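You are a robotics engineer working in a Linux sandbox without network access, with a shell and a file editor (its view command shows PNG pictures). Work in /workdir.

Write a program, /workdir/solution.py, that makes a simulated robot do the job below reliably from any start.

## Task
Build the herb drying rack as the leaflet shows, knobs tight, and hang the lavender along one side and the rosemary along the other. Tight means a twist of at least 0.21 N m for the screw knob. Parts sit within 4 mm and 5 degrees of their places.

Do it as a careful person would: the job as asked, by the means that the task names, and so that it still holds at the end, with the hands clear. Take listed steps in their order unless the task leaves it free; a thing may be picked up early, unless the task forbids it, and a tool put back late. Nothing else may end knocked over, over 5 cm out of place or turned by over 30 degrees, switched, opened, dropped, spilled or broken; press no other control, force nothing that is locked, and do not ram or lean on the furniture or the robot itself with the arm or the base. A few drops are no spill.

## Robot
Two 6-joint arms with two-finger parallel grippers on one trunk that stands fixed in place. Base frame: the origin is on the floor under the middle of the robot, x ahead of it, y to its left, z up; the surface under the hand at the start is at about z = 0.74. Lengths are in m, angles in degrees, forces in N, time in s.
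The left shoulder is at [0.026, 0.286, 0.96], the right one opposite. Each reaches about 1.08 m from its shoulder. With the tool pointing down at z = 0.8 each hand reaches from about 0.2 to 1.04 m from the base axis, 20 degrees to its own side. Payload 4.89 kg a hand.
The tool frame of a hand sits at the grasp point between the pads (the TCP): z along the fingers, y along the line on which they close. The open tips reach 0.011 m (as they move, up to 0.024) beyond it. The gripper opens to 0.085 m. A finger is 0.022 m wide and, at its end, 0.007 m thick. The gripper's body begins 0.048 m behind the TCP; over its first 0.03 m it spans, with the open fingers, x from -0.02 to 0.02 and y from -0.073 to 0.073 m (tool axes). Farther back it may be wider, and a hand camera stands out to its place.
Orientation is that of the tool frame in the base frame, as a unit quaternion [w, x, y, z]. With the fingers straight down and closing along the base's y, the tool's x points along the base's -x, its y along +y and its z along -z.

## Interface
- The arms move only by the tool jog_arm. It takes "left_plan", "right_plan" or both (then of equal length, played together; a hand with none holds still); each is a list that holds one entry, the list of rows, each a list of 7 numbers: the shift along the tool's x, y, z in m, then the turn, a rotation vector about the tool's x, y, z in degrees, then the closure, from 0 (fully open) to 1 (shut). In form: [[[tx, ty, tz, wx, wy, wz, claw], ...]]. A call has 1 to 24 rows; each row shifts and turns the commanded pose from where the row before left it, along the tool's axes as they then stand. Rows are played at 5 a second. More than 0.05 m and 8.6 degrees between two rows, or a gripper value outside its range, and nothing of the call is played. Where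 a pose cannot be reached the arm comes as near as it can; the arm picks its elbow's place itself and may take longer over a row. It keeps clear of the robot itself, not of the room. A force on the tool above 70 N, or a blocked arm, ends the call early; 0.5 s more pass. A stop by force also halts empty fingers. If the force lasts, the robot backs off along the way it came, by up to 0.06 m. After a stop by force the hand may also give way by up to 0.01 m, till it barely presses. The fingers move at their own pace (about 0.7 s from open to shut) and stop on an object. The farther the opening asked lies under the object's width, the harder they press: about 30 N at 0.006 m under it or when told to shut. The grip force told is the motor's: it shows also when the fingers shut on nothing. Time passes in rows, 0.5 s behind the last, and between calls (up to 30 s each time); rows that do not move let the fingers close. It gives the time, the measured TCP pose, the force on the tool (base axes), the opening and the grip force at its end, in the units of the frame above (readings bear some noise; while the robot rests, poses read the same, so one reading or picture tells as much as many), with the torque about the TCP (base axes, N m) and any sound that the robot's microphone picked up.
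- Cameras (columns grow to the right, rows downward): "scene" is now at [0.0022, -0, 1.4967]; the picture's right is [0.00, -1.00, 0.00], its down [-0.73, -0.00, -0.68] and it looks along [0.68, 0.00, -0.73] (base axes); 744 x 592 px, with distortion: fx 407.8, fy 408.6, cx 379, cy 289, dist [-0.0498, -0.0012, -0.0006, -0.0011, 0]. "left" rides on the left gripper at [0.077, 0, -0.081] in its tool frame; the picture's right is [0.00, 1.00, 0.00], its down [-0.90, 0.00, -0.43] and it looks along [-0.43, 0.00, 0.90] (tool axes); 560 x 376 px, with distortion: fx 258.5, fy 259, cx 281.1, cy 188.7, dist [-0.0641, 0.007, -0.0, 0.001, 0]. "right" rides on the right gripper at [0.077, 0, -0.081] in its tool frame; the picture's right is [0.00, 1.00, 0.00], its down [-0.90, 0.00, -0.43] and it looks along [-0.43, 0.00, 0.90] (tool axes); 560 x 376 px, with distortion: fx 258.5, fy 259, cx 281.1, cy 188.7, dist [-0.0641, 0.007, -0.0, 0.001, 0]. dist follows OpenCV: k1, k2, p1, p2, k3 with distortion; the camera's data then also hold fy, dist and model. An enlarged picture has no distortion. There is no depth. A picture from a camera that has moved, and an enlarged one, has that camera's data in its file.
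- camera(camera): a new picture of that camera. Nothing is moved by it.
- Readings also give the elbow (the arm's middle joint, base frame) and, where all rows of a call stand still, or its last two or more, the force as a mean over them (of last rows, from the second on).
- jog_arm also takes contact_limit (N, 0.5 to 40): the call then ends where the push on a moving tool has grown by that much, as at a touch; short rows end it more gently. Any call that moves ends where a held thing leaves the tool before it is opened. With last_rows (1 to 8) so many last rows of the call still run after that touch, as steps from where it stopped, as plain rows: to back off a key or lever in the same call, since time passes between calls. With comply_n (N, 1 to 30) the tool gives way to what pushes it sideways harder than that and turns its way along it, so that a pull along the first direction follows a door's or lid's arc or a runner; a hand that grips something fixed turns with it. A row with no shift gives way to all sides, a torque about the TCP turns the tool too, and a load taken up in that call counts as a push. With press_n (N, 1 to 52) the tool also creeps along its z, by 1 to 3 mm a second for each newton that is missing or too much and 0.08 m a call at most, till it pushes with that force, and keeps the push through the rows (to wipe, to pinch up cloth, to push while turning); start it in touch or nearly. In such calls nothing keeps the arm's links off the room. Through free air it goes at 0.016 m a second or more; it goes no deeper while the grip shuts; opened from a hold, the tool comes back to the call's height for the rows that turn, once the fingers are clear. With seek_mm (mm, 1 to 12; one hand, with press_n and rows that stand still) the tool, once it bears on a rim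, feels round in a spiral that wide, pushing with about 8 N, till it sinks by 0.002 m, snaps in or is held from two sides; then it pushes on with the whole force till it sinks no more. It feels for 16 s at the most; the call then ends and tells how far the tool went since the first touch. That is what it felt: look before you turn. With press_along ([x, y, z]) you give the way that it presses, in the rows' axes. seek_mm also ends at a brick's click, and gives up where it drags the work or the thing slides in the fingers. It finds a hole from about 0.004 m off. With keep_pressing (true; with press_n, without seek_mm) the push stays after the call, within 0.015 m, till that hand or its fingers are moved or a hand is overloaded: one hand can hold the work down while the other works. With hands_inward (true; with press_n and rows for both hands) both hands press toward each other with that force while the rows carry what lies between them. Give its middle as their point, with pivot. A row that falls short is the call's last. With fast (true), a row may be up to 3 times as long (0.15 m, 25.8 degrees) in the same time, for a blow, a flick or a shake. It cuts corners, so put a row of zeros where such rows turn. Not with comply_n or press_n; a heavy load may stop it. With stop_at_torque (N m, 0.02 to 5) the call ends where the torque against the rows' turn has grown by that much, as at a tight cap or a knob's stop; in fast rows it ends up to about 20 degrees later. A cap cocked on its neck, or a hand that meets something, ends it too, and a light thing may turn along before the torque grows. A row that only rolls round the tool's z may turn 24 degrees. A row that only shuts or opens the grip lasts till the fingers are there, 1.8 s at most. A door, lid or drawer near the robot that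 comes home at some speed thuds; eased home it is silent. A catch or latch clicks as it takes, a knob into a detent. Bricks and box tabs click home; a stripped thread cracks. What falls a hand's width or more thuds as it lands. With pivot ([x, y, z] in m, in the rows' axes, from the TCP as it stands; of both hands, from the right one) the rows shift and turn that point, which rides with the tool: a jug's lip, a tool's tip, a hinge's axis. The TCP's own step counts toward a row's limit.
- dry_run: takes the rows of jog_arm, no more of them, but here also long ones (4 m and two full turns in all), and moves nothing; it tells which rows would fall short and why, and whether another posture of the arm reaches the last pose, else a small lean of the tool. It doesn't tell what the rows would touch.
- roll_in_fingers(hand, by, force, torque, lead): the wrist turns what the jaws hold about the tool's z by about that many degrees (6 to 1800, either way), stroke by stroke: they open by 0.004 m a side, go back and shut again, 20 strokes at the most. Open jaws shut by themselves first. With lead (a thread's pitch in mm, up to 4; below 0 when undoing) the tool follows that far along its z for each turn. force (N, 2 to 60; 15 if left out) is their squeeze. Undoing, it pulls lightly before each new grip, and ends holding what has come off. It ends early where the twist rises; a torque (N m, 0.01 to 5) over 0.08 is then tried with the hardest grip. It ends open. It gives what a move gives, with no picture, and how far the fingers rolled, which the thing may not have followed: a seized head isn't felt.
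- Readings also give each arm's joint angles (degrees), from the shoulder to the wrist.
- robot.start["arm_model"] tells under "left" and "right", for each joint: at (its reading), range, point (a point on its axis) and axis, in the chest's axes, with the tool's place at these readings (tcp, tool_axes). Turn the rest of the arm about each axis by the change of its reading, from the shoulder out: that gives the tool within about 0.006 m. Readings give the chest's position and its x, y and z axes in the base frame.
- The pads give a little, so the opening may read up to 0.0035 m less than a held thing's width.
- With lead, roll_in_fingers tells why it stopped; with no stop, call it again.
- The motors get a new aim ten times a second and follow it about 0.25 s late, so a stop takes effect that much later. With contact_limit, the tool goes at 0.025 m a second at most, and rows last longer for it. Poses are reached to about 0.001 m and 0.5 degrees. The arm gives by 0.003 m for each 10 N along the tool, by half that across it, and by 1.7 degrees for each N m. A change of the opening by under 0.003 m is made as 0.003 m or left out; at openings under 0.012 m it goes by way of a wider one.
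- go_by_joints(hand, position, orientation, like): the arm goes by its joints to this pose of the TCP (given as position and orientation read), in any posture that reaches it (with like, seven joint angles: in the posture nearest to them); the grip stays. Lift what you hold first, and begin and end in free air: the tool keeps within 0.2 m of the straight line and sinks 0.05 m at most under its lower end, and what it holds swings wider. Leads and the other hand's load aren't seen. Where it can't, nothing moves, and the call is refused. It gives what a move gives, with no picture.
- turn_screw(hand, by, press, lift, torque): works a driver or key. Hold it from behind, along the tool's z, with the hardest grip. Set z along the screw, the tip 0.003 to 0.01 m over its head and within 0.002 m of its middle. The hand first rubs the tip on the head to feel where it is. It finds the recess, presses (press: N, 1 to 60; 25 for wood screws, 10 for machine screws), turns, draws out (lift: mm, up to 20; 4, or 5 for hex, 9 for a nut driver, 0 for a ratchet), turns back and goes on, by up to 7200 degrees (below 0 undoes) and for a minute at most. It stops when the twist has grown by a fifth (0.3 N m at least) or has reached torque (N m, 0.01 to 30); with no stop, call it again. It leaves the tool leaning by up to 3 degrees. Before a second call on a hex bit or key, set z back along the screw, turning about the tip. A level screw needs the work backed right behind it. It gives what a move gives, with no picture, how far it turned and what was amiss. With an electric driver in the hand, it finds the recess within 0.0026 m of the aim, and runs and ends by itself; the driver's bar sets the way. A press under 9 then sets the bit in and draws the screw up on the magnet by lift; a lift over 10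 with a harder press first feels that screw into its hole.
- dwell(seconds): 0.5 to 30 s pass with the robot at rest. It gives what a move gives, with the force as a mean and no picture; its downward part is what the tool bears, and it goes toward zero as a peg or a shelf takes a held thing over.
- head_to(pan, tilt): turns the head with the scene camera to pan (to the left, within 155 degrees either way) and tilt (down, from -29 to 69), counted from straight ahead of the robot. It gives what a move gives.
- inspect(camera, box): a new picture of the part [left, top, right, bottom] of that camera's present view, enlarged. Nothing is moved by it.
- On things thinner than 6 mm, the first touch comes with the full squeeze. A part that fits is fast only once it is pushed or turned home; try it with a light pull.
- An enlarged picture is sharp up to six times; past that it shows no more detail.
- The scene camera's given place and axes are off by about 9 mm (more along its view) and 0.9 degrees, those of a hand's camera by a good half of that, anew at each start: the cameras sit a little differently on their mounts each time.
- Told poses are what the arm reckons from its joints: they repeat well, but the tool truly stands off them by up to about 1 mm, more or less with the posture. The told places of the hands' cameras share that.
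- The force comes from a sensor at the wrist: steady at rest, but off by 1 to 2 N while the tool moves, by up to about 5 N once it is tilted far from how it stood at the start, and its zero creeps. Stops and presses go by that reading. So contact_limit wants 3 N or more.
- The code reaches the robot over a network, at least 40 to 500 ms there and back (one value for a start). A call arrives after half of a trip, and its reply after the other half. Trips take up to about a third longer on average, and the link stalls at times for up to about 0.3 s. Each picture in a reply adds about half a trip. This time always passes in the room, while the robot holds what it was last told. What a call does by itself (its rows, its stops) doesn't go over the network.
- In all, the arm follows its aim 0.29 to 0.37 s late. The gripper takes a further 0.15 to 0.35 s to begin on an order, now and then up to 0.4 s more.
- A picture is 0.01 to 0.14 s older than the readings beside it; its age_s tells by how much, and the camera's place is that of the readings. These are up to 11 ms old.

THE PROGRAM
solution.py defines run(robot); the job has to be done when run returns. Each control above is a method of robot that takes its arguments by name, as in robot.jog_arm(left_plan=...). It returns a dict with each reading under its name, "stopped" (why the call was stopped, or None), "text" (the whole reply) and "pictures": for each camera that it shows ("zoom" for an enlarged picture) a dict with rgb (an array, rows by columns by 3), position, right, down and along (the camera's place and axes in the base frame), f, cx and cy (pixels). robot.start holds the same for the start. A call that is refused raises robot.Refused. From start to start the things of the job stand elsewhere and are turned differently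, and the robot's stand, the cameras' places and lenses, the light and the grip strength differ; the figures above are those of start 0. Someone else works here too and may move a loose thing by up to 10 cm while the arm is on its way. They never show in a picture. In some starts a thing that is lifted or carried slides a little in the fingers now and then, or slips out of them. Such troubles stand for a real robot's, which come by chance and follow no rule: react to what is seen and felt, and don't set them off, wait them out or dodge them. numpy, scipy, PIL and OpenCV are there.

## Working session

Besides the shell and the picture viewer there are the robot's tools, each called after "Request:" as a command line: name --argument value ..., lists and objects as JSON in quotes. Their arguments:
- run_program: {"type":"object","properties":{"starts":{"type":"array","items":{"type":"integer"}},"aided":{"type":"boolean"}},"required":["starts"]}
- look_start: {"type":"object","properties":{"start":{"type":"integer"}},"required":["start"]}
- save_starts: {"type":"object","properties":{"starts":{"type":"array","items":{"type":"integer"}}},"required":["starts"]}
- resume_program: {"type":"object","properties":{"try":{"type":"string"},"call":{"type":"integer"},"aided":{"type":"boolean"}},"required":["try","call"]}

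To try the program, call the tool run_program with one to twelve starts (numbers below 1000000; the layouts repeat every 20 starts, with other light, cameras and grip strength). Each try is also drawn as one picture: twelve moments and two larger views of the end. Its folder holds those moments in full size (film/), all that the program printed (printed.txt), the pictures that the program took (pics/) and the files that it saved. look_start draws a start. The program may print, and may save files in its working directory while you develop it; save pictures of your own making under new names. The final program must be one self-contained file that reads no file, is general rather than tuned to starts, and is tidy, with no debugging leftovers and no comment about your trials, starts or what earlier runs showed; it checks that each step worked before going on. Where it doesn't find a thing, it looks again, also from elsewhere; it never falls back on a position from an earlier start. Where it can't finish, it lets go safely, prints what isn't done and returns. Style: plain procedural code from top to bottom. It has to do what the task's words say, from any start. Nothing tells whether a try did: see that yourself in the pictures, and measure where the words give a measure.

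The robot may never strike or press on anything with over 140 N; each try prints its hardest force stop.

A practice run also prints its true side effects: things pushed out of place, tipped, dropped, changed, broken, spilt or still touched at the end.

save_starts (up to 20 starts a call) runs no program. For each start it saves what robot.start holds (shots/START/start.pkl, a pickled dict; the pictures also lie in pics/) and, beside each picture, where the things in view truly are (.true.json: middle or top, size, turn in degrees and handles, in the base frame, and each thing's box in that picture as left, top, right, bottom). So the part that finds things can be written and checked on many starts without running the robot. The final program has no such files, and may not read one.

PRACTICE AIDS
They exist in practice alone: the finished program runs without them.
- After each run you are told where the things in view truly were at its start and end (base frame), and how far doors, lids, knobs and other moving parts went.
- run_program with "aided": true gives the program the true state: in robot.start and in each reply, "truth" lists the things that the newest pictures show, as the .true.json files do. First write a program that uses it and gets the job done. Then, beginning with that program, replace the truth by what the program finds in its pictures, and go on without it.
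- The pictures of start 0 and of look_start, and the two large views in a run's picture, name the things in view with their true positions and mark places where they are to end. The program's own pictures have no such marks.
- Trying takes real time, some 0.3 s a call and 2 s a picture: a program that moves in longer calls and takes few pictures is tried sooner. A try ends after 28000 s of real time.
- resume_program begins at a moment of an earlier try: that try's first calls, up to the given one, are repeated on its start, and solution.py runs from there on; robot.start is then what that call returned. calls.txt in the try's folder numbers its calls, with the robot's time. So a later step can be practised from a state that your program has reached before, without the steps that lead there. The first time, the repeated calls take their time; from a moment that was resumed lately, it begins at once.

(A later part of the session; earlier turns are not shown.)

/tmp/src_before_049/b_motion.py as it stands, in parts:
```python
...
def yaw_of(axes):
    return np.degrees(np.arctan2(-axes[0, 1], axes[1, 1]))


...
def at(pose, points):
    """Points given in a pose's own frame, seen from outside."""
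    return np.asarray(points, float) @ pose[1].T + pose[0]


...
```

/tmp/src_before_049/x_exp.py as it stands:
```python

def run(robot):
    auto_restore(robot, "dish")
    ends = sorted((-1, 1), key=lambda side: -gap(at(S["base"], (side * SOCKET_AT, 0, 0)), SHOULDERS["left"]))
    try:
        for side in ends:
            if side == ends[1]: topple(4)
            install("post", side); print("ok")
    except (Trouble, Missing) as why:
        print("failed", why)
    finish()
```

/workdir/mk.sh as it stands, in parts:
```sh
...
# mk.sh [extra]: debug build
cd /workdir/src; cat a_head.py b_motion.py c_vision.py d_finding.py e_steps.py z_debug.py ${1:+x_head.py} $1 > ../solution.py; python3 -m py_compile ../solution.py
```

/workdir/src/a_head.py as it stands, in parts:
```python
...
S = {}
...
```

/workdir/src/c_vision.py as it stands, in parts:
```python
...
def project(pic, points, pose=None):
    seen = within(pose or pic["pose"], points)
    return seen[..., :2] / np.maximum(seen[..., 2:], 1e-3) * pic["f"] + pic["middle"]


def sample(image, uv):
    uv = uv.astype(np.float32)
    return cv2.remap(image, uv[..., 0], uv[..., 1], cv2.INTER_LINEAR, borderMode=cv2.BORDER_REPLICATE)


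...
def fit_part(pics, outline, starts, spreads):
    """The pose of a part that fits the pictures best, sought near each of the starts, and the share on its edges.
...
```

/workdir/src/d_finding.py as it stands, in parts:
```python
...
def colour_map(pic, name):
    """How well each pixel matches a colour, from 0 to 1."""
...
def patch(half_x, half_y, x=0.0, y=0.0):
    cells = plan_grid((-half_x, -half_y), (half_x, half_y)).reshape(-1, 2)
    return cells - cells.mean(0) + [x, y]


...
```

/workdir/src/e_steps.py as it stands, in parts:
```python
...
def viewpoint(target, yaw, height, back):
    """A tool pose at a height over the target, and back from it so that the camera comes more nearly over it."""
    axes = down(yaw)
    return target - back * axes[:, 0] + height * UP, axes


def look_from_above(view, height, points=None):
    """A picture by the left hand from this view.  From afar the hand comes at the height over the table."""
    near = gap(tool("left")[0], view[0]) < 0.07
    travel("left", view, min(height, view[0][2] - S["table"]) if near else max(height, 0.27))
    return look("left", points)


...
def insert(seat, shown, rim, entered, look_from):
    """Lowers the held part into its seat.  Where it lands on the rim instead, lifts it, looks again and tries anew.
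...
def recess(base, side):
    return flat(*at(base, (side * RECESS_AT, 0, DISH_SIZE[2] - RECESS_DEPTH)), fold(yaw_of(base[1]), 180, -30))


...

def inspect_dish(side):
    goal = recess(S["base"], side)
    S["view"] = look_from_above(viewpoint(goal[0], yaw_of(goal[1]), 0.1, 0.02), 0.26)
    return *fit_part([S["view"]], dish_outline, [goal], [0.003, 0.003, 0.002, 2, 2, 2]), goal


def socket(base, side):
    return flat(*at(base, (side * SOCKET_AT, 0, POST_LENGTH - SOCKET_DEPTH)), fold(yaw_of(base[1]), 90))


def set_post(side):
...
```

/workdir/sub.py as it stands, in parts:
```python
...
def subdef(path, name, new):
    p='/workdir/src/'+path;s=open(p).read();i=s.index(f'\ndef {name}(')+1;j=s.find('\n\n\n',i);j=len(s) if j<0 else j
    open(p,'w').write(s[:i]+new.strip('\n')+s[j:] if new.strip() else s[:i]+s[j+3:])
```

```bash
cd /workdir && cat src/x_head.py src/x_exp.py src/z_debug.py sub.py dev/lg.sh dev/last.sh
```

```text
def restore(robot, run, tag):
    S.update(pickle.load(open(f"/workdir/runs/{run}/state_{tag}.pkl", "rb")))
    S.update(robot=robot, reply=robot.start, n=0); S["seen"] = {**{k: [] for k in [*EXTENTS, STANDING]}, **S["seen"]}
    for k, v in dict(spare=None, knocks=0, home=None, dropped=False).items(): S.setdefault(k, v)
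def auto_restore(robot, tag):
    """Finds the saved state that goes with this resumed moment."""
    import glob
    for f in sorted(glob.glob(f"/workdir/runs/*/state_{tag}.pkl"), reverse=True):
        st = pickle.load(open(f, "rb"))
        if abs(st["reply"]["time"] - robot.start["time"]) < 0.6 and np.allclose(st["reply"]["left_position"], robot.start["left_position"], atol=0.0015):
            return restore(robot, f.split("/")[-2], tag)
    raise SystemExit("no state")
DICE = np.random.default_rng(int(time.time()))
def drop_on_way(goal, height, share):
    """Goes toward the goal and lets the part fall at this share of the way."""
    z = S["table"] + height; goal = holder_of(goal)
    poses = [at_height(pose, z) for pose in (S["aim"]["left"], goal) if pose[0][2] < z - 0.002]
    rows = rows_through("left", [leaned("left", pose) for pose in poses + [goal]], 0.045)[:24]
    row = max(0, int(share * len(rows)) - 2); rows = rows[:row + 4]
    wide = 1 - (WIDTHS[S["held"]["left"]["kind"]] + 0.006) / OPEN
    S["reply"] = S["robot"].jog_arm(left_plan=[[[float(v) for v in r] + [S["claw"]["left"] if k < row else wide] for k, r in enumerate(rows)]])
    S["aim"]["left"] = tool("left"); S["claw"]["left"] = wide
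    S["reply"] = S["robot"].dwell(seconds=1.0)
def where(name):
    aim = S["aim"]["left"]; park("left"); look("scene"); move("left", at_height(aim, max(aim[0][2], S["table"] + 0.3)), aim)
    return [((1e3 * within(S["base"], t["centre"])).round().astype(int).tolist(), round(fold(t["yaw"] - yaw_of(S["base"][1]), 180)), t["tilt"]) for t in S["truth"] if "centre" in t and name in t["name"]]
DROPS = []
real_carry = carry
def carry(goal, height):
    import inspect as _i
    if DROPS and _i.stack()[1].function.startswith(("set_", "hang")):
        share = DROPS.pop(0); drop_on_way(goal, height, share); kind = S["held"]["left"]["kind"]
        print(f"drop {share:.2f}", where("bunch" if kind in HERBS else kind)); log("DROPPED")
        raise Trouble("dropped")
    real_carry(goal, height)
def topple(tries=6):
    """Drops the part again and again till it no longer stands."""
    global carry
    state = {"left": tries}
    def carry(goal, height):
        import inspect as _i
        if state["left"] and _i.stack()[1].function.startswith(("set_", "hang")):
            share = DICE.uniform(0.3, 1); drop_on_way(goal, height, share); kind = S["held"]["left"]["kind"]
            things = [t for t in where("bunch" if kind in HERBS else kind) if t[2] > 20]; state["left"] = 0 if things else state["left"] - 1
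            print(f"drop {share:.2f}", things); log("DROPPED")
            raise Trouble("dropped")
        real_carry(goal, height)

def run(robot):
    auto_restore(robot, "ready")
    ends = sorted((-1, 1), key=lambda side: -gap(at(S["base"], (side * SOCKET_AT, 0, 0)), SHOULDERS["left"]))
    try:
        for side in ends:
            DROPS[:] = list(DICE.uniform(0.15, 1, 2))
            install("dish", side); print("ok")
    except (Trouble, Missing) as why:
        print("failed", why)
    finish()

import pickle, os, time
LOG = open("log.txt", "w")
np.set_printoptions(suppress=True, linewidth=200)
def log(*a):
    print(*a, file=LOG, flush=True)
def log_move(hand, options):
    r = S["reply"]; p, R = tool(hand)
    extra = [l[:110] for l in r["text"].split("\n") if not l.startswith(("left_", "right_", "time", "chest", "head", "left joints", "right joints"))]
    log(f"  t={r['time']:.0f} {hand[0]} p={(p * 1e3).round(1)} z={np.degrees(R[:2, 2]).round(1)} yaw={yaw_of(R):.1f} F={r[hand + '_wrist_force']} T={np.round(r[hand + '_wrist_torque'], 2)} w={r[hand + '_grip_width'] * 1e3:.1f} g={r[hand + '_gripper_force']:.0f}", options or "", extra or "")
def log_pic(pic):
    S["n"] = S.get("n", 0) + 1; pic["n"] = S["n"]
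    d = {k: v for k, v in pic.items() if k != "rgb"}
    d["png"] = cv2.imencode(".png", pic["rgb"])[1]; d["table"] = S.get("table")
    pickle.dump(d, open(f"p{S['n']:03d}.pkl", "wb")); log(f"pic {S['n']} {pic['camera']} f={pic['f']:.0f}")
def log_fit(pics, uvs, good, seen):
    k = 0; out = []
    for pic, uv in zip(pics, uvs):
        out.append((pic["n"], uv[:, 0].astype(np.float32), good[k:k + len(uv)], seen[k:k + len(uv)])); k += len(uv)
    with open("fits.pkl", "ab") as f: pickle.dump(out, f)
def save_state(tag):
    pickle.dump({k: v for k, v in S.items() if k not in ("robot",)}, open(f"state_{tag}.pkl", "wb"))
    log(f"STATE {tag} t={S['reply']['time']}")

def log_truth(reply):
    old = S.get("truth") or []
    t = reply.get("truth") or []
    if isinstance(t, dict): t = t.get("things", [])
    S["truth"] = t
    with open("truth.pkl", "ab") as f: pickle.dump((S.get("n", 0) + 1, S["reply"]["time"], t), f)
KIND = {"base": "base", "dish": "dish", "post": "post", "held": "post", "stud": "post", "rail": "rail", "outline": "rail", "knob": "knob", "collar": "lavender", "bunch": "lavender", "lying": "post"}
def log_job(pics, outline, starts, spreads, part, support, merit):
    name = outline.__name__; kind = KIND[name.replace("lying_", "").replace("fallen_", "").split("_")[0]]; extra = ""
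    side = outline.__closure__[0].cell_contents if outline.__closure__ else None
    things = [t for t in S.get("truth") or [] if ("bunch" if kind == "lavender" else kind) in t["name"] and "centre" in t]
    middle = at(part, EXTENTS[kind][0]); true = None
    if things:
        true = min(things, key=lambda t: np.linalg.norm(middle - t["centre"]))
        extra = f"err={(1e3 * (middle - true['centre'])).round(1)} tilt={true.get('tilt')}"
    with open("jobs.pkl", "ab") as f: pickle.dump(dict(pics=[p["n"] for p in pics], poses=[p["pose"] for p in pics], held=[p.get("held") is not None for p in pics], name=name, side=side, starts=starts, spreads=spreads, part=part, support=support, merit=merit, true=true, placed=dict(S["placed"]), kind=kind), f)
    log(f"FIT {[p['n'] for p in pics]} {name} sup={support:.2f} m={merit:.0f} at={(part[0] * 1e3).round(1)} yaw={yaw_of(part[1]):.1f} d={(1e3 * within(starts[0], part[0])).round(1)} {turn_between(starts[0][1], part[1]).round(1)} {extra}")
def sub(path, old, new):
    p='/workdir/src/'+path;s=open(p).read();assert s.count(old)==1,(path,s.count(old),old);open(p,'w').write(s.replace(old,new))
def subdef(path, name, new):
    p='/workdir/src/'+path;s=open(p).read();i=s.index(f'\ndef {name}(')+1;j=s.find('\n\n\n',i);j=len(s) if j<0 else j
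    open(p,'w').write(s[:i]+new.strip('\n')+s[j:] if new.strip() else s[:i]+s[j+3:])
#!/bin/bash
# lg.sh run 'from' nlines [width]
awk -v a="$2" 'index($0,a){f=1} f' /workdir/runs/$1/log.txt | sed -e "s/; the commanded pose.*//" -e "s/{'contact_limit': \([0-9.]*\)}/L\1/" -e "s/stopped in row \([0-9]*\) (\(left\|right\) hand): the force on the tool changed by as much as was asked/TOUCH\1/" -e 's/_outline//' -e 's/  */ /g' | head -$3 | cut -c1-${4:-150}
#!/bin/bash
# last.sh run from nlines width : log after the last drop
tac /workdir/runs/$1/log.txt | awk '/DROPPED/{exit} {print}' | tac | awk -v a="$2" 'index($0,a){f=1} f' | sed -e "s/; the commanded pose.*//" -e "s/{'contact_limit': \([0-9.]*\)}/L\1/" -e "s/stopped in row \([0-9]*\) (\(left\|right\) hand): the force on the tool changed by as much as was asked/TOUCH\1/" -e 's/_outline//' -e 's/T=\[[^]]*\]//' -e 's/  */ /g' | grep -v "^pic" | head -$3 | cut -c1-${4:-150}
```

```bash
cd /workdir && python3 - <<'E'
from sub import *
subdef('e_steps.py','inspect_dish','''
def inspect_dish(side):
    """The empty recess has edges like those of a dish, but it has the base's colour."""
    goal = recess(S["base"], side)
    pic = S["view"] = look_from_above(viewpoint(goal[0], yaw_of(goal[1]), 0.1, 0.02), 0.26)
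    dish, support = fit_part([pic], dish_outline, [goal], [0.003, 0.003, 0.002, 2, 2, 2])
    inside = at(dish, np.insert(patch(0.044, 0.023), 2, -0.007, axis=1))
    brown = sample(colour_map(pic, "glossy brown"), project(pic, inside)[None]).mean()
    return dish, support * (brown < 0.2), goal
''')
E
./mk.sh x_exp.py && python3 dev/names.py | tail -5
```

```text
unused ['hang', 'inspect_bunch', 'os', 'run', 'topple']
long [1851, 1852, 1873, 1877, 1882, 1883, 1894, 1905, 1909, 1910, 1928]
```

Request:
resume_program --try "049_start201" --call 9 --aided true

```text
start 201: the program ran to its end; ended at 358 s after 156 calls; force stops 0; side effects: herb dish1 was dropped, not set down; herb dish2 was dropped, not set down; picture: runs/060_start201/film.png
truly, at the start (base frame, m): herb rack base middle [0.618, 0.085, 0.755], turned -160.0 degrees; rack post middle [0.744, 0.424, 0.848], turned -89.0 degrees; bud dish middle [0.508, 0.382, 0.753], turned -89.0 degrees; rack post middle [0.745, 0.349, 0.848], turned -89.0 degrees; bud dish middle [0.598, 0.383, 0.753], turned -89.0 degrees; slotted rail middle [0.618, 0.495, 0.75], turned 1.0 degrees; lavender bunch middle [0.532, -0.151, 0.756], turned -94.0 degrees; lavender bunch middle [0.529, -0.207, 0.756], turned -94.0 degrees; lavender bunch middle [0.526, -0.263, 0.756], turned -94.0 degrees; lavender bunch middle [0.524, -0.319, 0.756], turned -94.0 degrees; rosemary bunch middle [0.701, -0.159, 0.756], turned -94.0 degrees; rosemary bunch middle [0.699, -0.215, 0.756], turned -94.0 degrees; rosemary bunch middle [0.696, -0.271, 0.756], turned -94.0 degrees; rosemary bunch middle [0.693, -0.327, 0.756], turned -94.0 degrees; screw knob middle [0.684, 0.43, 0.754], turned 37.0 degrees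; screw knob middle [0.693, 0.36, 0.754], turned 26.0 degrees
truly, at the end (base frame, m): herb rack base middle [0.618, 0.085, 0.755], turned -160.0 degrees; rack post middle [0.744, 0.424, 0.848], turned -89.0 degrees; bud dish middle [0.669, 0.104, 0.774], turned 20.0 degrees; rack post middle [0.745, 0.349, 0.848], turned -89.0 degrees; bud dish middle [0.566, 0.066, 0.774], turned 20.0 degrees; slotted rail middle [0.618, 0.495, 0.75], turned 1.0 degrees; lavender bunch middle [0.532, -0.151, 0.756], turned -94.0 degrees; lavender bunch middle [0.529, -0.207, 0.756], turned -94.0 degrees; lavender bunch middle [0.526, -0.263, 0.756], turned -94.0 degrees; lavender bunch middle [0.524, -0.319, 0.756], turned -94.0 degrees; rosemary bunch middle [0.701, -0.159, 0.756], turned -94.0 degrees; rosemary bunch middle [0.699, -0.215, 0.756], turned -94.0 degrees; rosemary bunch middle [0.696, -0.271, 0.756], turned -94.0 degrees; rosemary bunch middle [0.693, -0.327, 0.756], turned -94.0 degrees; screw knob middle [0.684, 0.43, 0.754], turned 37.0 degrees; screw knob middle [0.693, 0.36, 0.754], turned 26.0 degrees
drop 0.89 [([48, 25, 10], -11, 0), ([84, 285, -16], 71, 0)]
Trying again: dropped.
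drop 0.41 [([49, 24, 10], -13, 0), ([84, 285, -16], 71, 0)]
Trying again: dropped.
ok
drop 0.87 [([53, -1, 5], 1, 0), ([-18, 85, -6], 0, 33)]
Trying again: dropped.
drop 0.43 [([53, -1, 5], 0, 0), ([-35, -127, -20], -26, 180)]
Trying again: dropped.
ok
```

Request:
resume_program --try "049_start203" --call 9 --aided true

```text
start 203: the program ran to its end; ended at 615 s after 257 calls; force stops 0; side effects: rosemary bunch3 broken; rosemary bunch4 broken; herb dish1 was dropped, not set down; herb dish2 was dropped, not set down; picture: runs/061_start203/film.png
truly, at the start (base frame, m): herb rack base middle [0.628, 0.193, 0.755], turned -88.0 degrees; rack post middle [0.743, 0.497, 0.848], turned -90.0 degrees; bud dish middle [0.506, 0.458, 0.753], turned -90.0 degrees; rack post middle [0.743, 0.422, 0.848], turned -90.0 degrees; bud dish middle [0.596, 0.458, 0.753], turned -90.0 degrees; slotted rail middle [0.618, 0.57, 0.75], turned 0.0 degrees; lavender bunch middle [0.531, -0.046, 0.756], turned -93.0 degrees; lavender bunch middle [0.529, -0.102, 0.756], turned -93.0 degrees; lavender bunch middle [0.528, -0.158, 0.756], turned -93.0 degrees; lavender bunch middle [0.526, -0.213, 0.756], turned -93.0 degrees; rosemary bunch middle [0.701, -0.051, 0.756], turned -93.0 degrees; rosemary bunch middle [0.699, -0.107, 0.756], turned -93.0 degrees; rosemary bunch middle [0.698, -0.163, 0.756], turned -93.0 degrees; rosemary bunch middle [0.696, -0.219, 0.756], turned -93.0 degrees; screw knob middle [0.689, 0.504, 0.754], turned 72.0 degrees; screw knob middle [0.675, 0.422, 0.754], turned 90.0 degrees
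truly, at the end (base frame, m): herb rack base middle [0.627, 0.193, 0.755], turned -88.0 degrees; rack post middle [0.743, 0.497, 0.848], turned -90.0 degrees; bud dish middle [0.629, 0.139, 0.774], turned -88.0 degrees; rack post middle [0.743, 0.422, 0.848], turned -90.0 degrees; bud dish middle [0.585, -0.091, 0.762], turned -93.0 degrees; slotted rail middle [0.618, 0.57, 0.75], turned 0.0 degrees; lavender bunch middle [0.53, -0.02, 0.758], turned -85.0 degrees; lavender bunch middle [0.527, -0.114, 0.756], turned -107.0 degrees; lavender bunch middle [0.53, -0.154, 0.758], turned -91.0 degrees; lavender bunch middle [0.526, -0.213, 0.756], turned -93.0 degrees; rosemary bunch middle [0.701, -0.051, 0.756], turned -93.0 degrees; rosemary bunch middle [0.699, -0.107, 0.756], turned -93.0 degrees; rosemary bunch middle [0.696, -0.173, 0.756], turned -94.0 degrees; rosemary bunch middle [0.695, -0.196, 0.757], turned -90.0 degrees; screw knob middle [0.689, 0.504, 0.754], turned 72.0 degrees; screw knob middle [0.675, 0.422, 0.754], turned 90.0 degrees
drop 0.21 [([-268, -114, -16], -2, 0), ([-265, -24, -16], -2, 0)]
Trying again: dropped.
drop 0.68 [([-20, -33, 10], -1, 0), ([-265, -24, -16], -2, 0)]
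Trying again: dropped.
ok
drop 0.88 [([55, -1, 5], 0, 0), ([-43, -3, 14], -3, 10)]
Trying again: dropped.
drop 0.19 [([55, -1, 5], 0, 0), ([283, -52, -7], -5, 170)]
Trying again: dropped.
Trying again: the fingers met something on their way to the dish.
Trying again: the fingers did not shut on the dish.
Trying again: the left hand fell short of its goal.
Trying again: the left hand fell short of its goal.
Trying again: the fingers did not shut on the dish.
Trying again: the dish is no longer where it was seen.
Trying again: the fingers did not shut on the dish.
Trying again: the dish is no longer where it was seen.
Trying again: the fingers met something on their way to the dish.
Trying again: the fingers did not shut on the dish.
failed a dish could not be put in its place
```

Request:
resume_program --try "049_start206" --call 25 --aided true

```text
start 206: the program ran to its end; ended at 499 s after 228 calls; force stops 0; side effects: none; picture: runs/062_start206/film.png
truly, at the start (base frame, m): herb rack base middle [0.813, 0.031, 0.755], turned -82.0 degrees; rack post middle [0.841, 0.362, 0.848], turned -89.0 degrees; bud dish middle [0.604, 0.321, 0.753], turned -89.0 degrees; rack post middle [0.841, 0.287, 0.848], turned -89.0 degrees; bud dish middle [0.694, 0.322, 0.753], turned -89.0 degrees; slotted rail middle [0.715, 0.434, 0.75], turned 1.0 degrees; lavender bunch middle [0.634, -0.219, 0.756], turned -92.0 degrees; lavender bunch middle [0.633, -0.275, 0.756], turned -92.0 degrees; lavender bunch middle [0.632, -0.331, 0.756], turned -92.0 degrees; lavender bunch middle [0.631, -0.387, 0.756], turned -92.0 degrees; rosemary bunch middle [0.804, -0.223, 0.756], turned -92.0 degrees; rosemary bunch middle [0.803, -0.279, 0.756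], turned -92.0 degrees; rosemary bunch middle [0.802, -0.335, 0.756], turned -92.0 degrees; rosemary bunch middle [0.8, -0.391, 0.756], turned -92.0 degrees; screw knob middle [0.767, 0.356, 0.754], turned 14.0 degrees; screw knob middle [0.773, 0.287, 0.754], turned 91.0 degrees
truly, at the end (base frame, m): herb rack base middle [0.698, 0.043, 0.755], turned -82.0 degrees; rack post middle [0.841, 0.362, 0.848], turned -89.0 degrees; bud dish middle [0.706, -0.011, 0.774], turned -82.0 degrees; rack post middle [0.841, 0.287, 0.848], turned -89.0 degrees; bud dish middle [0.69, 0.097, 0.774], turned -82.0 degrees; slotted rail middle [0.715, 0.434, 0.75], turned 1.0 degrees; lavender bunch middle [0.634, -0.219, 0.756], turned -92.0 degrees; lavender bunch middle [0.633, -0.275, 0.756], turned -92.0 degrees; lavender bunch middle [0.632, -0.331, 0.756], turned -92.0 degrees; lavender bunch middle [0.631, -0.387, 0.756], turned -92.0 degrees; rosemary bunch middle [0.804, -0.223, 0.756], turned -92.0 degrees; rosemary bunch middle [0.803, -0.279, 0.756], turned -92.0 degrees; rosemary bunch middle [0.802, -0.335, 0.756], turned -92.0 degrees; rosemary bunch middle [0.8, -0.391, 0.756], turned -92.0 degrees; screw knob middle [0.767, 0.356, 0.754], turned 14.0 degrees; screw knob middle [0.773, 0.287, 0.754], turned 91.0 degrees
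drop 0.68 [([-65, -18, 9], 0, 0), ([-274, 33, -17], -7, 0)]
Trying again: dropped.
drop 0.39 [([-60, -16, 9], 4, 0), ([-274, 33, -17], -7, 0)]
Trying again: dropped.
ok
drop 0.18 [([58, 0, 4], 0, 0), ([-273, 33, -17], -7, 0)]
Trying again: dropped.
drop 0.74 [([58, 0, 4], 0, 0), ([-80, 0, 7], -2, 4)]
Trying again: dropped.
Trying again: the dish does not go into its seat.
Trying again: the dish does not go into its seat.
Trying again: the left hand was stopped: stopped in row 5 (left hand): the held thing left the tool; the commanded pose is now the measured one.
ok
```

```bash
cd /workdir && dev/last.sh 061_start203 '==' 140 170 | grep -v "^ t=.* r p" | cut -c1-170 | head -90
```

```text
== dish -1 2 224.0
 t=225 l p=[ 593.2 1.9 1098.2] z=[ -0.6 -25.9] yaw=-90.4 F=[-1.7, -0.1, 1.0] w=67.6 g=0 
 t=228 l p=[629.3 228.2 883.4] z=[ 0.1 -0.1] yaw=-88.4 F=[0.1, 0.0, 0.3] w=67.6 g=0 
FIT [26] dish sup=0.93 m=19 at=[626.5 249.8 779.6] yaw=-88.2 d=[-1.1 -0.4 -3.1] [ 0.1 -0.9 0.1] err=[ -2.5 110.6 -3.4] tilt=0
 t=233 l p=[ 401.2 500.6 1147.5] z=[ 0.5 -0.2] yaw=-0.1 F=[0.3, -0.3, -0.1] w=67.6 g=0 
spot dish [[0.659, 0.49, -0.068, 0.0], [0.612, 0.588, -0.103, 90.0], [0.452, 0.7, -0.085, 6.0], [0.445, 0.695, -0.195, 6.0], [0.427, 0.555, -0.185, 174.0], [0.426, 0.693,
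 t=241 l p=[591.8 -42.8 840.9] z=[ 0.1 -0. ] yaw=-90.6 F=[-0.2, -0.1, 0.3] w=67.6 g=0 
spot dish [[0.532, 0.511, -0.06, 0.0], [0.378, 0.721, -0.07, 156.0], [0.349, 0.651, -0.022, 0.0], [0.314, 0.701, -0.022, 0.0], [0.309, 0.586, -0.077, 90.0], [0.28, 0.621,
FIT [28] dish sup=0.66 m=2 at=[653.8 -27.9 759.6] yaw=-1.2 d=[ 3.2 -5.5 -1.1] [-0.1 0.2 -1.2] err=[ 68.8 63.1 -11.4] tilt=170
FIT [28] dish sup=0.71 m=3 at=[653.8 -28. 759.5] yaw=-1.2 d=[ 0. -0.1 -0.1] [ 0.1 -0. 0. ] err=[ 68.8 63. -11.5] tilt=170
FIT [28] dish sup=0.54 m=-0 at=[583.2 -53.8 785. ] yaw=-91.9 d=[-23.6 -2.4 24.3] [-0.5 0.9 -1.9] err=[-1.9 37.4 14. ] tilt=170
FIT [28] dish sup=0.54 m=3 at=[583.5 -54. 784.1] yaw=-91.9 d=[ 0.2 0.3 -1. ] [-1. 0.6 -0.1] err=[-1.7 37.3 13.1] tilt=170
FIT [28] dish sup=0.69 m=5 at=[506.3 -60. 760.5] yaw=-1.4 d=[-4.3 -0.1 -0.3] [-0.5 0. -1.4] err=[-78.7 31. -10.5] tilt=170
FIT [28] dish sup=0.71 m=6 at=[506.4 -55.9 760.6] yaw=-1.6 d=[0. 4. 0.2] [ 0.3 -0.2 -0.2] err=[-78.5 35. -10.4] tilt=170
FIT [28] dish sup=0.39 m=-6 at=[702.3 -25. 761. ] yaw=1.8 d=[ 1.7 -2.6 0.3] [ 0. -0.4 1.8] err=[117.3 66. -10. ] tilt=170
FIT [28] dish sup=0.48 m=-4 at=[680. -14.7 788.3] yaw=1.8 d=[-21.8 11.1 27.4] [11.8 0.3 -0.1] err=[94.9 78.2 17.4] tilt=170
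FIT [28] dish sup=0.48 m=-4 at=[720.8 -71.7 761.3] yaw=-21.3 d=[ 0.9 -1.6 0.6] [-0.1 -0.4 2.7] err=[135.8 19.3 -9.7] tilt=170
FIT [28] dish sup=0.67 m=1 at=[712. -60.5 774.1] yaw=-24.8 d=[-12.1 7.2 12.9] [-18.7 0.5 -3.3] err=[125.9 27.8 3.6] tilt=170
 t=252 l p=[733.5 -81.7 840.8] z=[0.1 0.3] yaw=6.0 F=[0.0, -0.1, 0.5] w=67.6 g=0 
spot dish [[0.493, 0.728, -0.19, 0.0], [0.406, 0.72, -0.078, 0.0], [0.389, 0.72, -0.133, 0.0], [0.318, 0.663, -0.005, 138.0], [0.311, 0.67, -0.105, 90.0], [0.283, 0.665, 
FIT [29] dish sup=0.70 m=7 at=[720. -80.7 771.5] yaw=-0.5 d=[-0. -3.2 10.7] [ 1. 0.7 -0.5] err=[134.8 10.5 0.5] tilt=170
FIT [29] dish sup=0.70 m=10 at=[720.3 -80.7 771.3] yaw=-0.5 d=[ 0.4 -0. -0.2] [0.5 0.3 0. ] err=[135.1 10.5 0.3] tilt=170
FIT [29] dish sup=0.55 m=1 at=[ 668.5 -105.8 759.9] yaw=-89.9 d=[ 0.8 -1.5 -0.9] [ 0.6 -0.4 0.1] err=[ 83.6 -14.8 -11.1] tilt=170
FIT [29] dish sup=0.57 m=2 at=[ 668.4 -105.6 759.8] yaw=-90.0 d=[-0.2 -0.1 -0. ] [ 1.2 -0.8 -0.1] err=[ 83.7 -14.8 -11.2] tilt=170
FIT [29] dish sup=0.65 m=4 at=[ 725.6 -135.9 761.6] yaw=-1.5 d=[ 5.6 -3.4 0.8] [ 0.1 0.9 -1.5] err=[140.4 -44.9 -9.4] tilt=170
FIT [29] dish sup=0.76 m=5 at=[ 728. -136.6 761.6] yaw=-0.2 d=[ 2.5 -0.7 0.1] [2.1 0. 1.4] err=[142.9 -45.3 -9.4] tilt=170
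 t=257 l p=[ 767.8 -138. 841.6] z=[ 0.8 -0.7] yaw=-0.5 F=[-0.2, 0.1, -0.3] w=67.6 g=0 
spot dish [[0.481, 0.733, -0.077, 0.0], [0.425, 0.721, -0.162, 90.0], [0.208, 0.698, -0.114, 120.0], [0.201, 0.738, -0.209, 120.0], [0.176, 0.791, -0.032, 60.0], [0.168, 
FIT [30] dish sup=0.59 m=3 at=[ 716.4 -156.5 772.1] yaw=-91.6 d=[-5.2 -4.2 11.4] [-0.9 -0.6 -1.6] err=[131.2 -65.6 1.1] tilt=170
FIT [30] dish sup=0.61 m=4 at=[ 716.5 -156.3 772.1] yaw=-91.7 d=[-0.2 0.1 0. ] [-0.7 -0.5 -0.1] err=[131.2 -65.5 1.1] tilt=170
FIT [30] dish sup=0.77 m=9 at=[732.4 -78.5 760.9] yaw=-2.3 d=[-0.6 -1.8 0.2] [-0.4 1.4 -2.3] err=[147.2 12.5 -10. ] tilt=170
FIT [30] dish sup=0.75 m=10 at=[732.5 -78.5 761.1] yaw=-2.2 d=[ 0.1 -0. 0.2] [-0.2 0.4 0.1] err=[147.2 12.4 -9.9] tilt=170
 t=263 l p=[772.1 -80.5 841.4] z=[-0.2 -0.1] yaw=-2.2 F=[-0.1, 0.0, 0.3] w=67.6 g=0 
spot dish [[0.482, 0.722, -0.191, 0.0], [0.464, 0.72, -0.108, 90.0], [0.422, 0.725, -0.056, 84.0], [0.212, 0.69, -0.151, 90.0], [0.177, 0.705, -0.008, 126.0], [0.164, 0.7
FIT [31] dish sup=0.54 m=-2 at=[723.8 -60.9 761. ] yaw=-90.3 d=[ 5. -0.7 0.3] [-0.4 0.3 5.7] err=[138.7 30.2 -9.9] tilt=170
FIT [31] dish sup=0.59 m=3 at=[721.4 -62.3 754.3] yaw=-90.6 d=[ 1.5 -2.3 -6.8] [-2.6 0.2 -0.3] err=[135.9 28.8 -16.7] tilt=170
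FIT [31] dish sup=0.57 m=1 at=[ 714.3 -108.3 773.2] yaw=-90.1 d=[-0.2 -5.7 12.4] [ 0.1 -0.8 -0.1] err=[129.3 -17.4 2.2] tilt=170
FIT [31] dish sup=0.57 m=3 at=[ 714.5 -108.1 772.8] yaw=-90.2 d=[-0.2 0.2 -0.4] [-0.1 -0.9 -0.1] err=[129.5 -17.4 1.8] tilt=170
FIT [31] dish sup=0.79 m=11 at=[ 725.6 -191.5 761.4] yaw=-1.0 d=[ 3.1 -0.5 0.6] [ 1. -1. -1.] err=[ 140.8 -100.3 -9.6] tilt=170
FIT [31] dish sup=0.77 m=11 at=[ 725.6 -191.5 761.4] yaw=-0.9 d=[0. 0. 0.1] [0.4 0.1 0.1] err=[ 140.8 -100.2 -9.6] tilt=170
 t=269 l p=[ 725. -191.9 800.5] z=[ 1. -0.6] yaw=-0.8 F=[0.3, 0.2, -0.2] w=20.5 g=0 
 t=271 l p=[ 725.3 -192.2 774.9] z=[-0.1 -0.3] yaw=-0.8 F=[-0.1, -0.1, 0.2] w=20.5 g=0 L4.0 
 t=272 l p=[ 725.3 -192. 815.7] z=[-0.1 -0.3] yaw=-0.8 F=[-0.1, -0.1, -0.2] w=20.5 g=0 
 t=274 l p=[ 707.6 -191.1 796.8] z=[-0.1 -0.1] yaw=-0.9 F=[0.2, -0.3, 0.1] w=66.7 g=0 
FIT [31, 32] dish sup=0.64 m=4 at=[ 723. -192.1 760. ] yaw=-1.1 d=[-2.6 -0.7 -1.4] [ 0.1 -0. -0.2] err=[ 138. -101.1 -11. ] tilt=170
 t=277 l p=[ 704.6 -191.6 779.4] z=[-0.2 0.1] yaw=-0.8 F=[-0.1, -0.4, -0.1] w=66.7 g=0 L4.0 ['TOUCH7
 t=278 l p=[ 707.7 -191. 796.8] z=[0.5 0.1] yaw=-1.3 F=[-0.3, -0.4, -0.7] w=66.7 g=0 
TROUBLE the fingers met something on their way to the dish
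== dish -1 3 277.8
 t=283 l p=[ 400.1 499.8 1148.1] z=[-0.1 -0.3] yaw=0.3 F=[-0.1, -0.4, 0.0] w=66.7 g=0 
spot dish [[0.66, 0.49, -0.068, 0.0], [0.61, 0.588, -0.103, 90.0], [0.456, 0.695, -0.085, 6.0], [0.447, 0.698, -0.14, 6.0], [0.437, 0.553, -0.185, 174.0], [0.431, 0.693, 
 t=292 l p=[ 764.8 -192.6 840.6] z=[ 6.6 -6. ] yaw=-1.2 F=[-0.6, 0.0, 0.0] w=66.7 g=0 
spot dish [[0.512, 0.726, -0.134, 174.0], [0.423, 0.726, -0.191, 0.0], [0.414, 0.736, -0.084, 0.0], [0.11, 0.683, -0.164, 114.0], [0.108, 0.761, -0.306, 96.0]]
FIT [34] dish sup=0.66 m=8 at=[ 725.7 -190.2 760. ] yaw=-1.2 d=[ 0.1 1.2 -0.7] [ 0.6 0.4 -1.2] err=[140.7 -99.1 -11. ] tilt=170
FIT [34] dish sup=0.75 m=10 at=[ 716.6 -188.6 781.4] yaw=-0.9 d=[-9.3 1.7 21.3] [0.9 6.7 0.3] err=[130.5 -97.3 10.5] tilt=170
 t=296 l p=[ 720.4 -189.9 819. ] z=[-2.2 -3.2] yaw=-1.0 F=[0.1, -0.1, 0.0] w=20.5 g=0 
 t=298 l p=[ 717.6 -188.4 794.2] z=[-6.9 1.4] yaw=-0.9 F=[0.6, 0.1, 0.0] w=20.5 g=0 L4.0 
 t=300 l p=[ 718.8 -164. 794.7] z=[-7. 1.4] yaw=-0.9 F=[0.4, -0.3, 0.2] w=20.5 g=0 L5.0 
 t=301 l p=[ 718.9 -163.8 824.1] z=[-7. 1.4] yaw=-0.9 F=[0.3, 0.3, -0.7] w=20.5 g=0 
 t=304 l p=[ 756.8 -189.7 861. ] z=[ 5.8 -5.2] yaw=-1.3 F=[-0.5, -0.2, 0.2] w=20.5 g=0 
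spot dish [[0.523, 0.717, -0.134, 0.0], [0.49, 0.709, -0.191, 0.0], [0.47, 0.734, -0.076, 0.0], [0.207, 0.754, -0.169, 84.0], [0.134, 0.737, -0.234, 0.0], [0.125, 0.684, 
FIT [35] dish sup=0.71 m=6 at=[ 719.7 -191.2 770. ] yaw=-1.5 d=[10.6 -0.1 9.2] [ 0.1 -0.5 -1.5] err=[ 134.8 -100.2 -1. ] tilt=170
FIT [35] dish sup=0.75 m=12 at=[ 719.7 -191.2 769.6] yaw=-1.5 d=[-0. -0. -0.4] [-0.1 -0.5 -0. ] err=[ 134.9 -100.2 -1.4] tilt=170
 t=307 l p=[ 719.6 -191.2 808. ] z=[-0.2 0.2] yaw=-1.5 F=[0.3, 0.0, -0.1] w=20.5 g=0 
 t=309 l p=[ 719.6 -191.2 782.3] z=[-0.2 0.2] yaw=-1.5 F=[0.2, 0.0, 0.3] w=20.5 g=0 L4.0 
 t=310 l p=[ 719.6 -191.3 822.2] z=[-0.2 0.1] yaw=-1.5 F=[0.0, 0.1, -0.8] w=20.5 g=0 
 t=312 l p=[ 719.4 -191.2 804.6] z=[ 0.2 -0.1] yaw=-1.5 F=[-0.1, -0.4, 0.4] w=66.7 g=0 
FIT [35, 36] dish sup=0.61 m=5 at=[ 719.6 -192.4 764.7] yaw=-1.5 d=[-0. -1.2 -4.9] [ 0. -0. 0.1] err=[ 134.6 -101.4 -6.3] tilt=170
 t=315 l p=[ 719.4 -192.2 772.1] z=[ 0.2 -0.1] yaw=-1.5 F=[-0.1, -0.1, -0.2] w=66.7 g=0 L4.0 
 t=320 l p=[ 719.2 -192.6 773.4] z=[ 0.2 -0.1] yaw=-1.6 F=[-0.7, -0.1, 3.6] w=26.0 g=33 
 t=322 l p=[ 719.7 -192.6 771.8] z=[ 0. -0.1] yaw=-1.6 F=[0.1, 0.0, 0.3] w=67.2 g=0 
 t=323 l p=[ 719.6 -192.3 772.5] z=[ 0. -0.1] yaw=-1.6 F=[0.1, 0.1, 0.1] w=67.2 g=0 
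 t=329 l p=[ 719.6 -192.3 772.8] z=[ 0. -0.1] yaw=-1.6 F=[-0.1, -0.3, 1.0] w=26.0 g=32 
 t=331 l p=[ 719.5 -192.3 772.7] z=[ 0. -0.1] yaw=-1.6 F=[0.2, 0.1, 0.1] w=67.2 g=0 
 t=332 l p=[ 719.7 -191.1 805.6] z=[ 0. -0.2] yaw=-1.6 F=[-0.3, 0.2, -0.2] w=67.2 g=0 
TROUBLE the fingers did not shut on the dish
== dish -1 4 332.3
 t=338 l p=[ 398.7 497.4 1151.1] z=[-0.1 0.1] yaw=0.1 F=[-0.4, -0.5, -0.4] w=67.2 g=0 
 t=339 l p=[ 399. 497.6 1151.4] z=[-0.1 0.2] yaw=0.1 F=[-0.4, -0.3, -0.3] w=67.2 g=0 
spot dish [[0.658, 0.49, -0.068, 0.0], [0.596, 0.585, -0.098, 90.0], [0.52, 0.695, -0.153, 0.0], [0.491, 0.543, -0.185, 174.0], [0.454, 0.698, -0.085, 12.0], [0.349, 0.44
 t=348 l p=[ 759.6 -192.6 848.9] z=[ 6.9 -5.5] yaw=-1.7 F=[-0.5, -0.1, 0.4] w=67.2 g=0 
spot dish [[0.623, 0.72, -0.146, 174.0], [0.461, 0.732, -0.081, 0.0], [0.366, 0.717, -0.231, 174.0], [0.115, 0.795, -0.276, 132.0], [0.1, 0.755, -0.309, 96.0]]
FIT [38] dish sup=0.91 m=13 at=[ 709.2 -215.1 786.2] yaw=-2.4 d=[-9.7 15.2 25.4] [-0.5 1.4 3.6] err=[ 124. -124.1 15.2] tilt=171
 t=352 l p=[ 749. -217. 865.1] z=[ 8.1 -7.3] yaw=-3.0 F=[-0.9, 0.2, 0.7] w=67.2 g=0 
spot dish [[0.599, 0.717, -0.145, 174.0], [0.387, 0.717, -0.233, 174.0], [0.36, 0.719, -0.088, 24.0], [0.233, 0.774, -0.345, 36.0], [0.122, 0.762, -0.123, 90.0], [0.104, 
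FIT [39] dish sup=0.71 m=10 at=[ 722. -229. 757.6] yaw=-1.8 d=[ 4.9 4.1 -3.1] [0.1 0.1 4.2] err=[ 137. -138. -13.4] tilt=171
FIT [39] dish sup=0.73 m=13 at=[ 722.5 -229. 757.1] yaw=-1.9 d=[ 0.4 -0.1 -0.5] [-0.4 0.2 -0.1] err=[ 137.4 -138.1 -13.9] tilt=171
 t=356 l p=[ 722.6 -228.7 794.6] z=[ 5. -4.9] yaw=-2.1 F=[-0.3, -0.3, 0.8] w=20.7 g=0 
 t=358 l p=[ 720.9 -228. 770. ] z=[0.2 0. ] yaw=-1.9 F=[0.0, -0.4, 0.4] w=20.7 g=0 L4.0 
 t=359 l p=[ 719.3 -226.7 799.3] z=[0.3 0. ] yaw=-1.9 F=[-0.1, -0.3, -0.2] w=20.7 g=0 ['left hand out of reach, approached as far as the arm can: row 1 (row 1: joint 3 at
```

```bash
cd /workdir && for r in 060_start201 062_start206; do echo $r; grep -E "^FIT \[[0-9]+\] dish|DROPPED|TROUBLE|^==|confirm" runs/$r/log.txt | sed -e 's/_outline//' -e 's/  */ /g' -e 's/d=.*err/err/' | cut -c1-120; done | head -130
```

```text
060_start201
== dish 1 0 23.9
FIT [1] dish sup=1.00 m=35 at=[507.5 382.7 761.6] yaw=-89.3 err=[-0.5 0.7 -0.4] tilt=0
DROPPED
TROUBLE dropped
== dish 1 1 49.5
FIT [4] dish sup=0.66 m=5 at=[670.1 105.1 778. ] yaw=19.8 err=[ 14.5 -20.9 -9.9] tilt=0
FIT [6] dish sup=1.00 m=28 at=[655.8 127.1 787.4] yaw=9.4 err=[ 0.8 1.1 -0.6] tilt=0
DROPPED
TROUBLE dropped
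== dish 1 2 89.7
FIT [9] dish sup=0.64 m=6 at=[662.4 103.9 786.3] yaw=20.5 err=[ 6.5 -22.1 -1.7] tilt=0
FIT [11] dish sup=1.00 m=30 at=[657. 127.6 787.7] yaw=7.3 err=[ 1. 1.6 -0.3] tilt=0
FIT [13] dish sup=0.88 m=24 at=[670.6 105.4 817.7] yaw=20.5 err=[ 0.7 1.4 -0.3] tilt=0
FIT [14] dish sup=1.00 m=33 at=[670.3 105.8 783. ] yaw=20.4 err=[1.2 1.7 0. ] tilt=0
confirm dish 1 [-0. 0.4 -0. ] [-0.3 0.7 0. ] 1.0
== dish -1 0 132.5
FIT [15] dish sup=0.41 m=-2 at=[796.8 166.4 760.8] yaw=-55.8 err=[127.5 62.5 -22.2] tilt=0
FIT [16] dish sup=0.54 m=-5 at=[804. 172.2 760.7] yaw=-67.0 err=[134.5 68.4 -22.3] tilt=0
FIT [17] dish sup=1.00 m=35 at=[597.8 383.7 761.5] yaw=-89.4 err=[-0.3 0.8 -0.5] tilt=0
DROPPED
TROUBLE dropped
== dish -1 1 166.9
FIT [20] dish sup=1.00 m=15 at=[567.6 66.9 780.8] yaw=20.6 err=[ -4. -92.9 8.8] tilt=33
FIT [22] dish sup=0.82 m=17 at=[569.8 159.2 761. ] yaw=20.4 err=[ -2.1 -0.8 -11. ] tilt=33
FIT [22] dish sup=0.89 m=20 at=[571.1 164.6 766. ] yaw=20.1 err=[ 0.7 0.7 -5. ] tilt=33
FIT [24] dish sup=0.91 m=18 at=[ 580.1 -169.9 1152.4] yaw=-91.4 err=[ 0.8 -4.2 -2. ] tilt=135
DROPPED
TROUBLE dropped
== dish -1 2 252.2
FIT [27] dish sup=0.98 m=15 at=[567.5 67.4 780.6] yaw=20.5 err=[-101.2 -36.6 -2.4] tilt=0
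FIT [29] dish sup=0.38 m=-5 at=[543.4 -54.5 760.5] yaw=-93.0 err=[-86.6 -9.4 2.5] tilt=180
FIT [29] dish sup=0.43 m=-3 at=[542.8 -49.6 785.6] yaw=-92.1 err=[-86.9 -2.2 28. ] tilt=180
FIT [29] dish sup=1.00 m=17 at=[630.9 -44.2 754.8] yaw=-5.7 err=[ 1. 0.7 -3.2] tilt=180
FIT [30] dish sup=1.00 m=22 at=[631.1 -44.1 754.1] yaw=-5.8 err=[ 1.1 0.9 -3.9] tilt=180
FIT [32] dish sup=0.98 m=25 at=[ 580.2 -166.2 1154.4] yaw=-90.7 err=[ 1.1 -0.5 -0. ] tilt=46
FIT [34] dish sup=0.86 m=21 at=[567.1 66.7 817.9] yaw=20.3 err=[ 1. 0.6 -1.1] tilt=1
FIT [35] dish sup=0.93 m=19 at=[566.3 66.5 819.6] yaw=20.3 err=[ 0.9 1.4 -1.4] tilt=2
FIT [36] dish sup=1.00 m=36 at=[567.5 67.2 783. ] yaw=20.3 err=[ 1.4 1.1 -0. ] tilt=0
confirm dish -1 [ 0.1 0. -0.1] [-0.2 0.9 -0.1] 1.0
062_start206
== dish 1 0 77.4
FIT [1] dish sup=1.00 m=35 at=[603.5 323. 761.7] yaw=-89.4 err=[-0.6 2. -0.3] tilt=0
DROPPED
TROUBLE dropped
== dish 1 1 102.7
FIT [4] dish sup=1.00 m=25 at=[704.5 -1. 780.5] yaw=-82.2 err=[ 33.6 -109.2 -7.5] tilt=0
FIT [6] dish sup=1.00 m=36 at=[671. 110.2 788.2] yaw=-81.9 err=[0. 2.2 0.2] tilt=0
DROPPED
TROUBLE dropped
== dish 1 2 142.8
FIT [9] dish sup=1.00 m=24 at=[704.5 -0.6 780.7] yaw=-82.2 err=[ 30.6 -104.8 -7.3] tilt=0
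FIT [11] dish sup=1.00 m=36 at=[673.5 106.3 788. ] yaw=-77.6 err=[-0.5 2.4 0. ] tilt=0
FIT [13] dish sup=0.91 m=23 at=[705.6 -8.2 818.3] yaw=-82.0 err=[ 0.6 1.9 -0.7] tilt=0
FIT [14] dish sup=1.00 m=34 at=[705.5 -9.1 783.2] yaw=-82.0 err=[-0.4 1.9 0.2] tilt=0
confirm dish 1 [ 1. 0. -0.5] [ 0.3 -0.1 0.2] 1.0
== dish -1 0 183.6
FIT [16] dish sup=0.45 m=-3 at=[ 743.1 -152.2 763.7] yaw=8.9 err=[ 37.2 -141.1 -19.3] tilt=0
FIT [17] dish sup=1.00 m=35 at=[693.6 323.7 762.1] yaw=-89.4 err=[-0.4 1.8 0.1] tilt=0
DROPPED
TROUBLE dropped
== dish -1 1 213.7
FIT [20] dish sup=0.91 m=18 at=[690.5 101.8 780.1] yaw=-82.2 err=[-15.4 112.8 -2.9] tilt=0
FIT [22] dish sup=1.00 m=35 at=[693.4 323.4 761.9] yaw=-89.3 err=[-0.7 2.5 -0.1] tilt=0
DROPPED
TROUBLE dropped
== dish -1 2 256.9
FIT [25] dish sup=0.71 m=13 at=[690.8 99.8 785.7] yaw=-83.2 err=[ 3.4 -26. -0.3] tilt=4
FIT [27] dish sup=1.00 m=23 at=[687.2 129.3 787.6] yaw=-83.4 err=[0.2 3.6 1.6] tilt=4
FIT [29] dish sup=0.89 m=21 at=[690.1 99.2 820.6] yaw=-82.0 err=[ 0. 1.9 -0.3] tilt=4
FIT [30] dish sup=0.91 m=20 at=[691.6 99.3 818.6] yaw=-82.0 err=[ 0.5 2.3 -1.4] tilt=1
FIT [31] dish sup=0.91 m=21 at=[690.6 99.1 819.1] yaw=-82.5 err=[ 0.6 2.1 -0.9] tilt=1
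FIT [32] dish sup=0.91 m=20 at=[690.5 99. 817.7] yaw=-82.0 err=[ 0.5 2. -1.3] tilt=1
FIT [33] dish sup=0.89 m=20 at=[691.2 101.4 819.2] yaw=-82.5 err=[ 0.2 2.4 -0.8] tilt=1
FIT [34] dish sup=0.91 m=20 at=[692.8 100.1 818.1] yaw=-82.0 err=[ 0.7 2.1 -0.9] tilt=1
TROUBLE the dish does not go into its seat
== dish -1 3 335.5
FIT [35] dish sup=0.91 m=21 at=[690.5 100.8 818.7] yaw=-82.5 err=[ 0.5 1.8 -0.3] tilt=1
FIT [36] dish sup=0.91 m=20 at=[690.9 99.6 818. ] yaw=-82.5 err=[-0.1 1.7 -1. ] tilt=1
FIT [37] dish sup=0.91 m=20 at=[690.8 99.3 818.3] yaw=-82.5 err=[-0.2 2.4 -0.7] tilt=1
FIT [38] dish sup=0.91 m=20 at=[691.4 98.3 818.7] yaw=-82.5 err=[ 0.3 2.4 -0.3] tilt=1
FIT [39] dish sup=0.91 m=20 at=[691.1 100.4 818.3] yaw=-82.5 err=[ 0.1 2.4 -0.7] tilt=1
FIT [40] dish sup=0.91 m=20 at=[691.1 100.2 817.8] yaw=-82.5 err=[ 0.1 2.2 -1.2] tilt=1
TROUBLE the dish does not go into its seat
== dish -1 4 380.3
FIT [42] dish sup=0.98 m=17 at=[690.7 100. 781.5] yaw=-82.5 err=[-15.4 110.5 -1.5] tilt=0
FIT [44] dish sup=1.00 m=35 at=[693.4 323.8 762. ] yaw=-89.6 err=[-0.6 1.9 0. ] tilt=0
TROUBLE the left hand was stopped: stopped in row 5 (left hand): the held thing left the tool; the commanded pose is now
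== dish -1 5 438.7
FIT [46] dish sup=0.98 m=17 at=[690.7 100.1 781.5] yaw=-82.4 err=[-15.3 110.6 -1.5] tilt=0
FIT [48] dish sup=1.00 m=33 at=[692.2 295.7 762.1] yaw=-87.0 err=[-0.8 1.8 0.1] tilt=0
FIT [49] dish sup=1.00 m=34 at=[692.3 295.9 762.1] yaw=-87.0 err=[-0.7 2. 0.1] tilt=0
FIT [50] dish sup=1.00 m=33 at=[669.2 294.6 762.3] yaw=-88.4 err=[-0.9 1.7 0.3] tilt=0
FIT [51] dish sup=1.00 m=33 at=[669.3 294.6 762. ] yaw=-88.3 err=[-0.7 1.7 -0. ] tilt=0
FIT [53] dish sup=0.89 m=22 at=[689.1 100.1 817.6] yaw=-82.2 err=[ 0.1 1.3 -0.4] tilt=0
FIT [54] dish sup=1.00 m=36 at=[690. 99.3 783.1] yaw=-82.3 err=[-0. 2.3 0.1] tilt=0
confirm dish -1 [ 1.3 -0.4 -0.7] [-0.1 0.1 -0.1] 1.0
```

```bash
cd /workdir && cat dev/lib.py | head -50; for r in runs/049_*; do awk '/^== dish/{f=1} /^== post/{f=0} f && /^FIT \[[0-9]+\] dish/{print $4; exit}' $r/log.txt; done | tr '\n' ' '
```

```text
import pickle,json,cv2,numpy as np,glob,sys,os
G={}
def load(parts='a_head b_motion c_vision d_finding'):
    src=''.join(open(f'/workdir/src/{p}.py').read() for p in parts.split() if os.path.exists(f'/workdir/src/{p}.py'))
    G.update(log=lambda *a:None,log_fit=lambda *a:None,log_pic=lambda *a:None,log_move=lambda *a:None)
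    exec(compile(src,'src','exec'),G); return G
def shot(s,cam):
    st=pickle.load(open(f'/workdir/shots/{s}/start.pkl','rb'));p=st['pictures'][cam]
    K=np.array([[p['f'],0,p['cx']],[0,p.get('fy',p['f']),p['cy']],[0,0,1]]);K2=K.copy();K2[1,1]=p['f']
    rgb=cv2.undistort(p['rgb'],K,np.array(p['dist']),None,K2)
    pose=(np.array(p['position']),np.array([p['right'],p['down'],p['along']]).T)
    return dict(camera=cam,told=pose,pose=pose,rgb=rgb,f=p['f'],middle=np.array([p['cx'],p['cy']])),json.load(open(f'/workdir/shots/{s}/pics/000_{cam}.true.json'))['things']
def logged(run,n):
    d=glob.glob('/workdir/runs/'+run+'*')[0] if not os.path.isdir('/workdir/runs/'+run) else '/workdir/runs/'+run
    p=pickle.load(open(f'{d}/p{n:03d}.pkl','rb'));p['rgb']=cv2.imdecode(p['png'],1);return p
sup=1.00 sup=1.00 sup=1.00 sup=1.00 sup=1.00 sup=1.00 sup=1.00 sup=1.00 sup=1.00 sup=1.00 sup=1.00 
```

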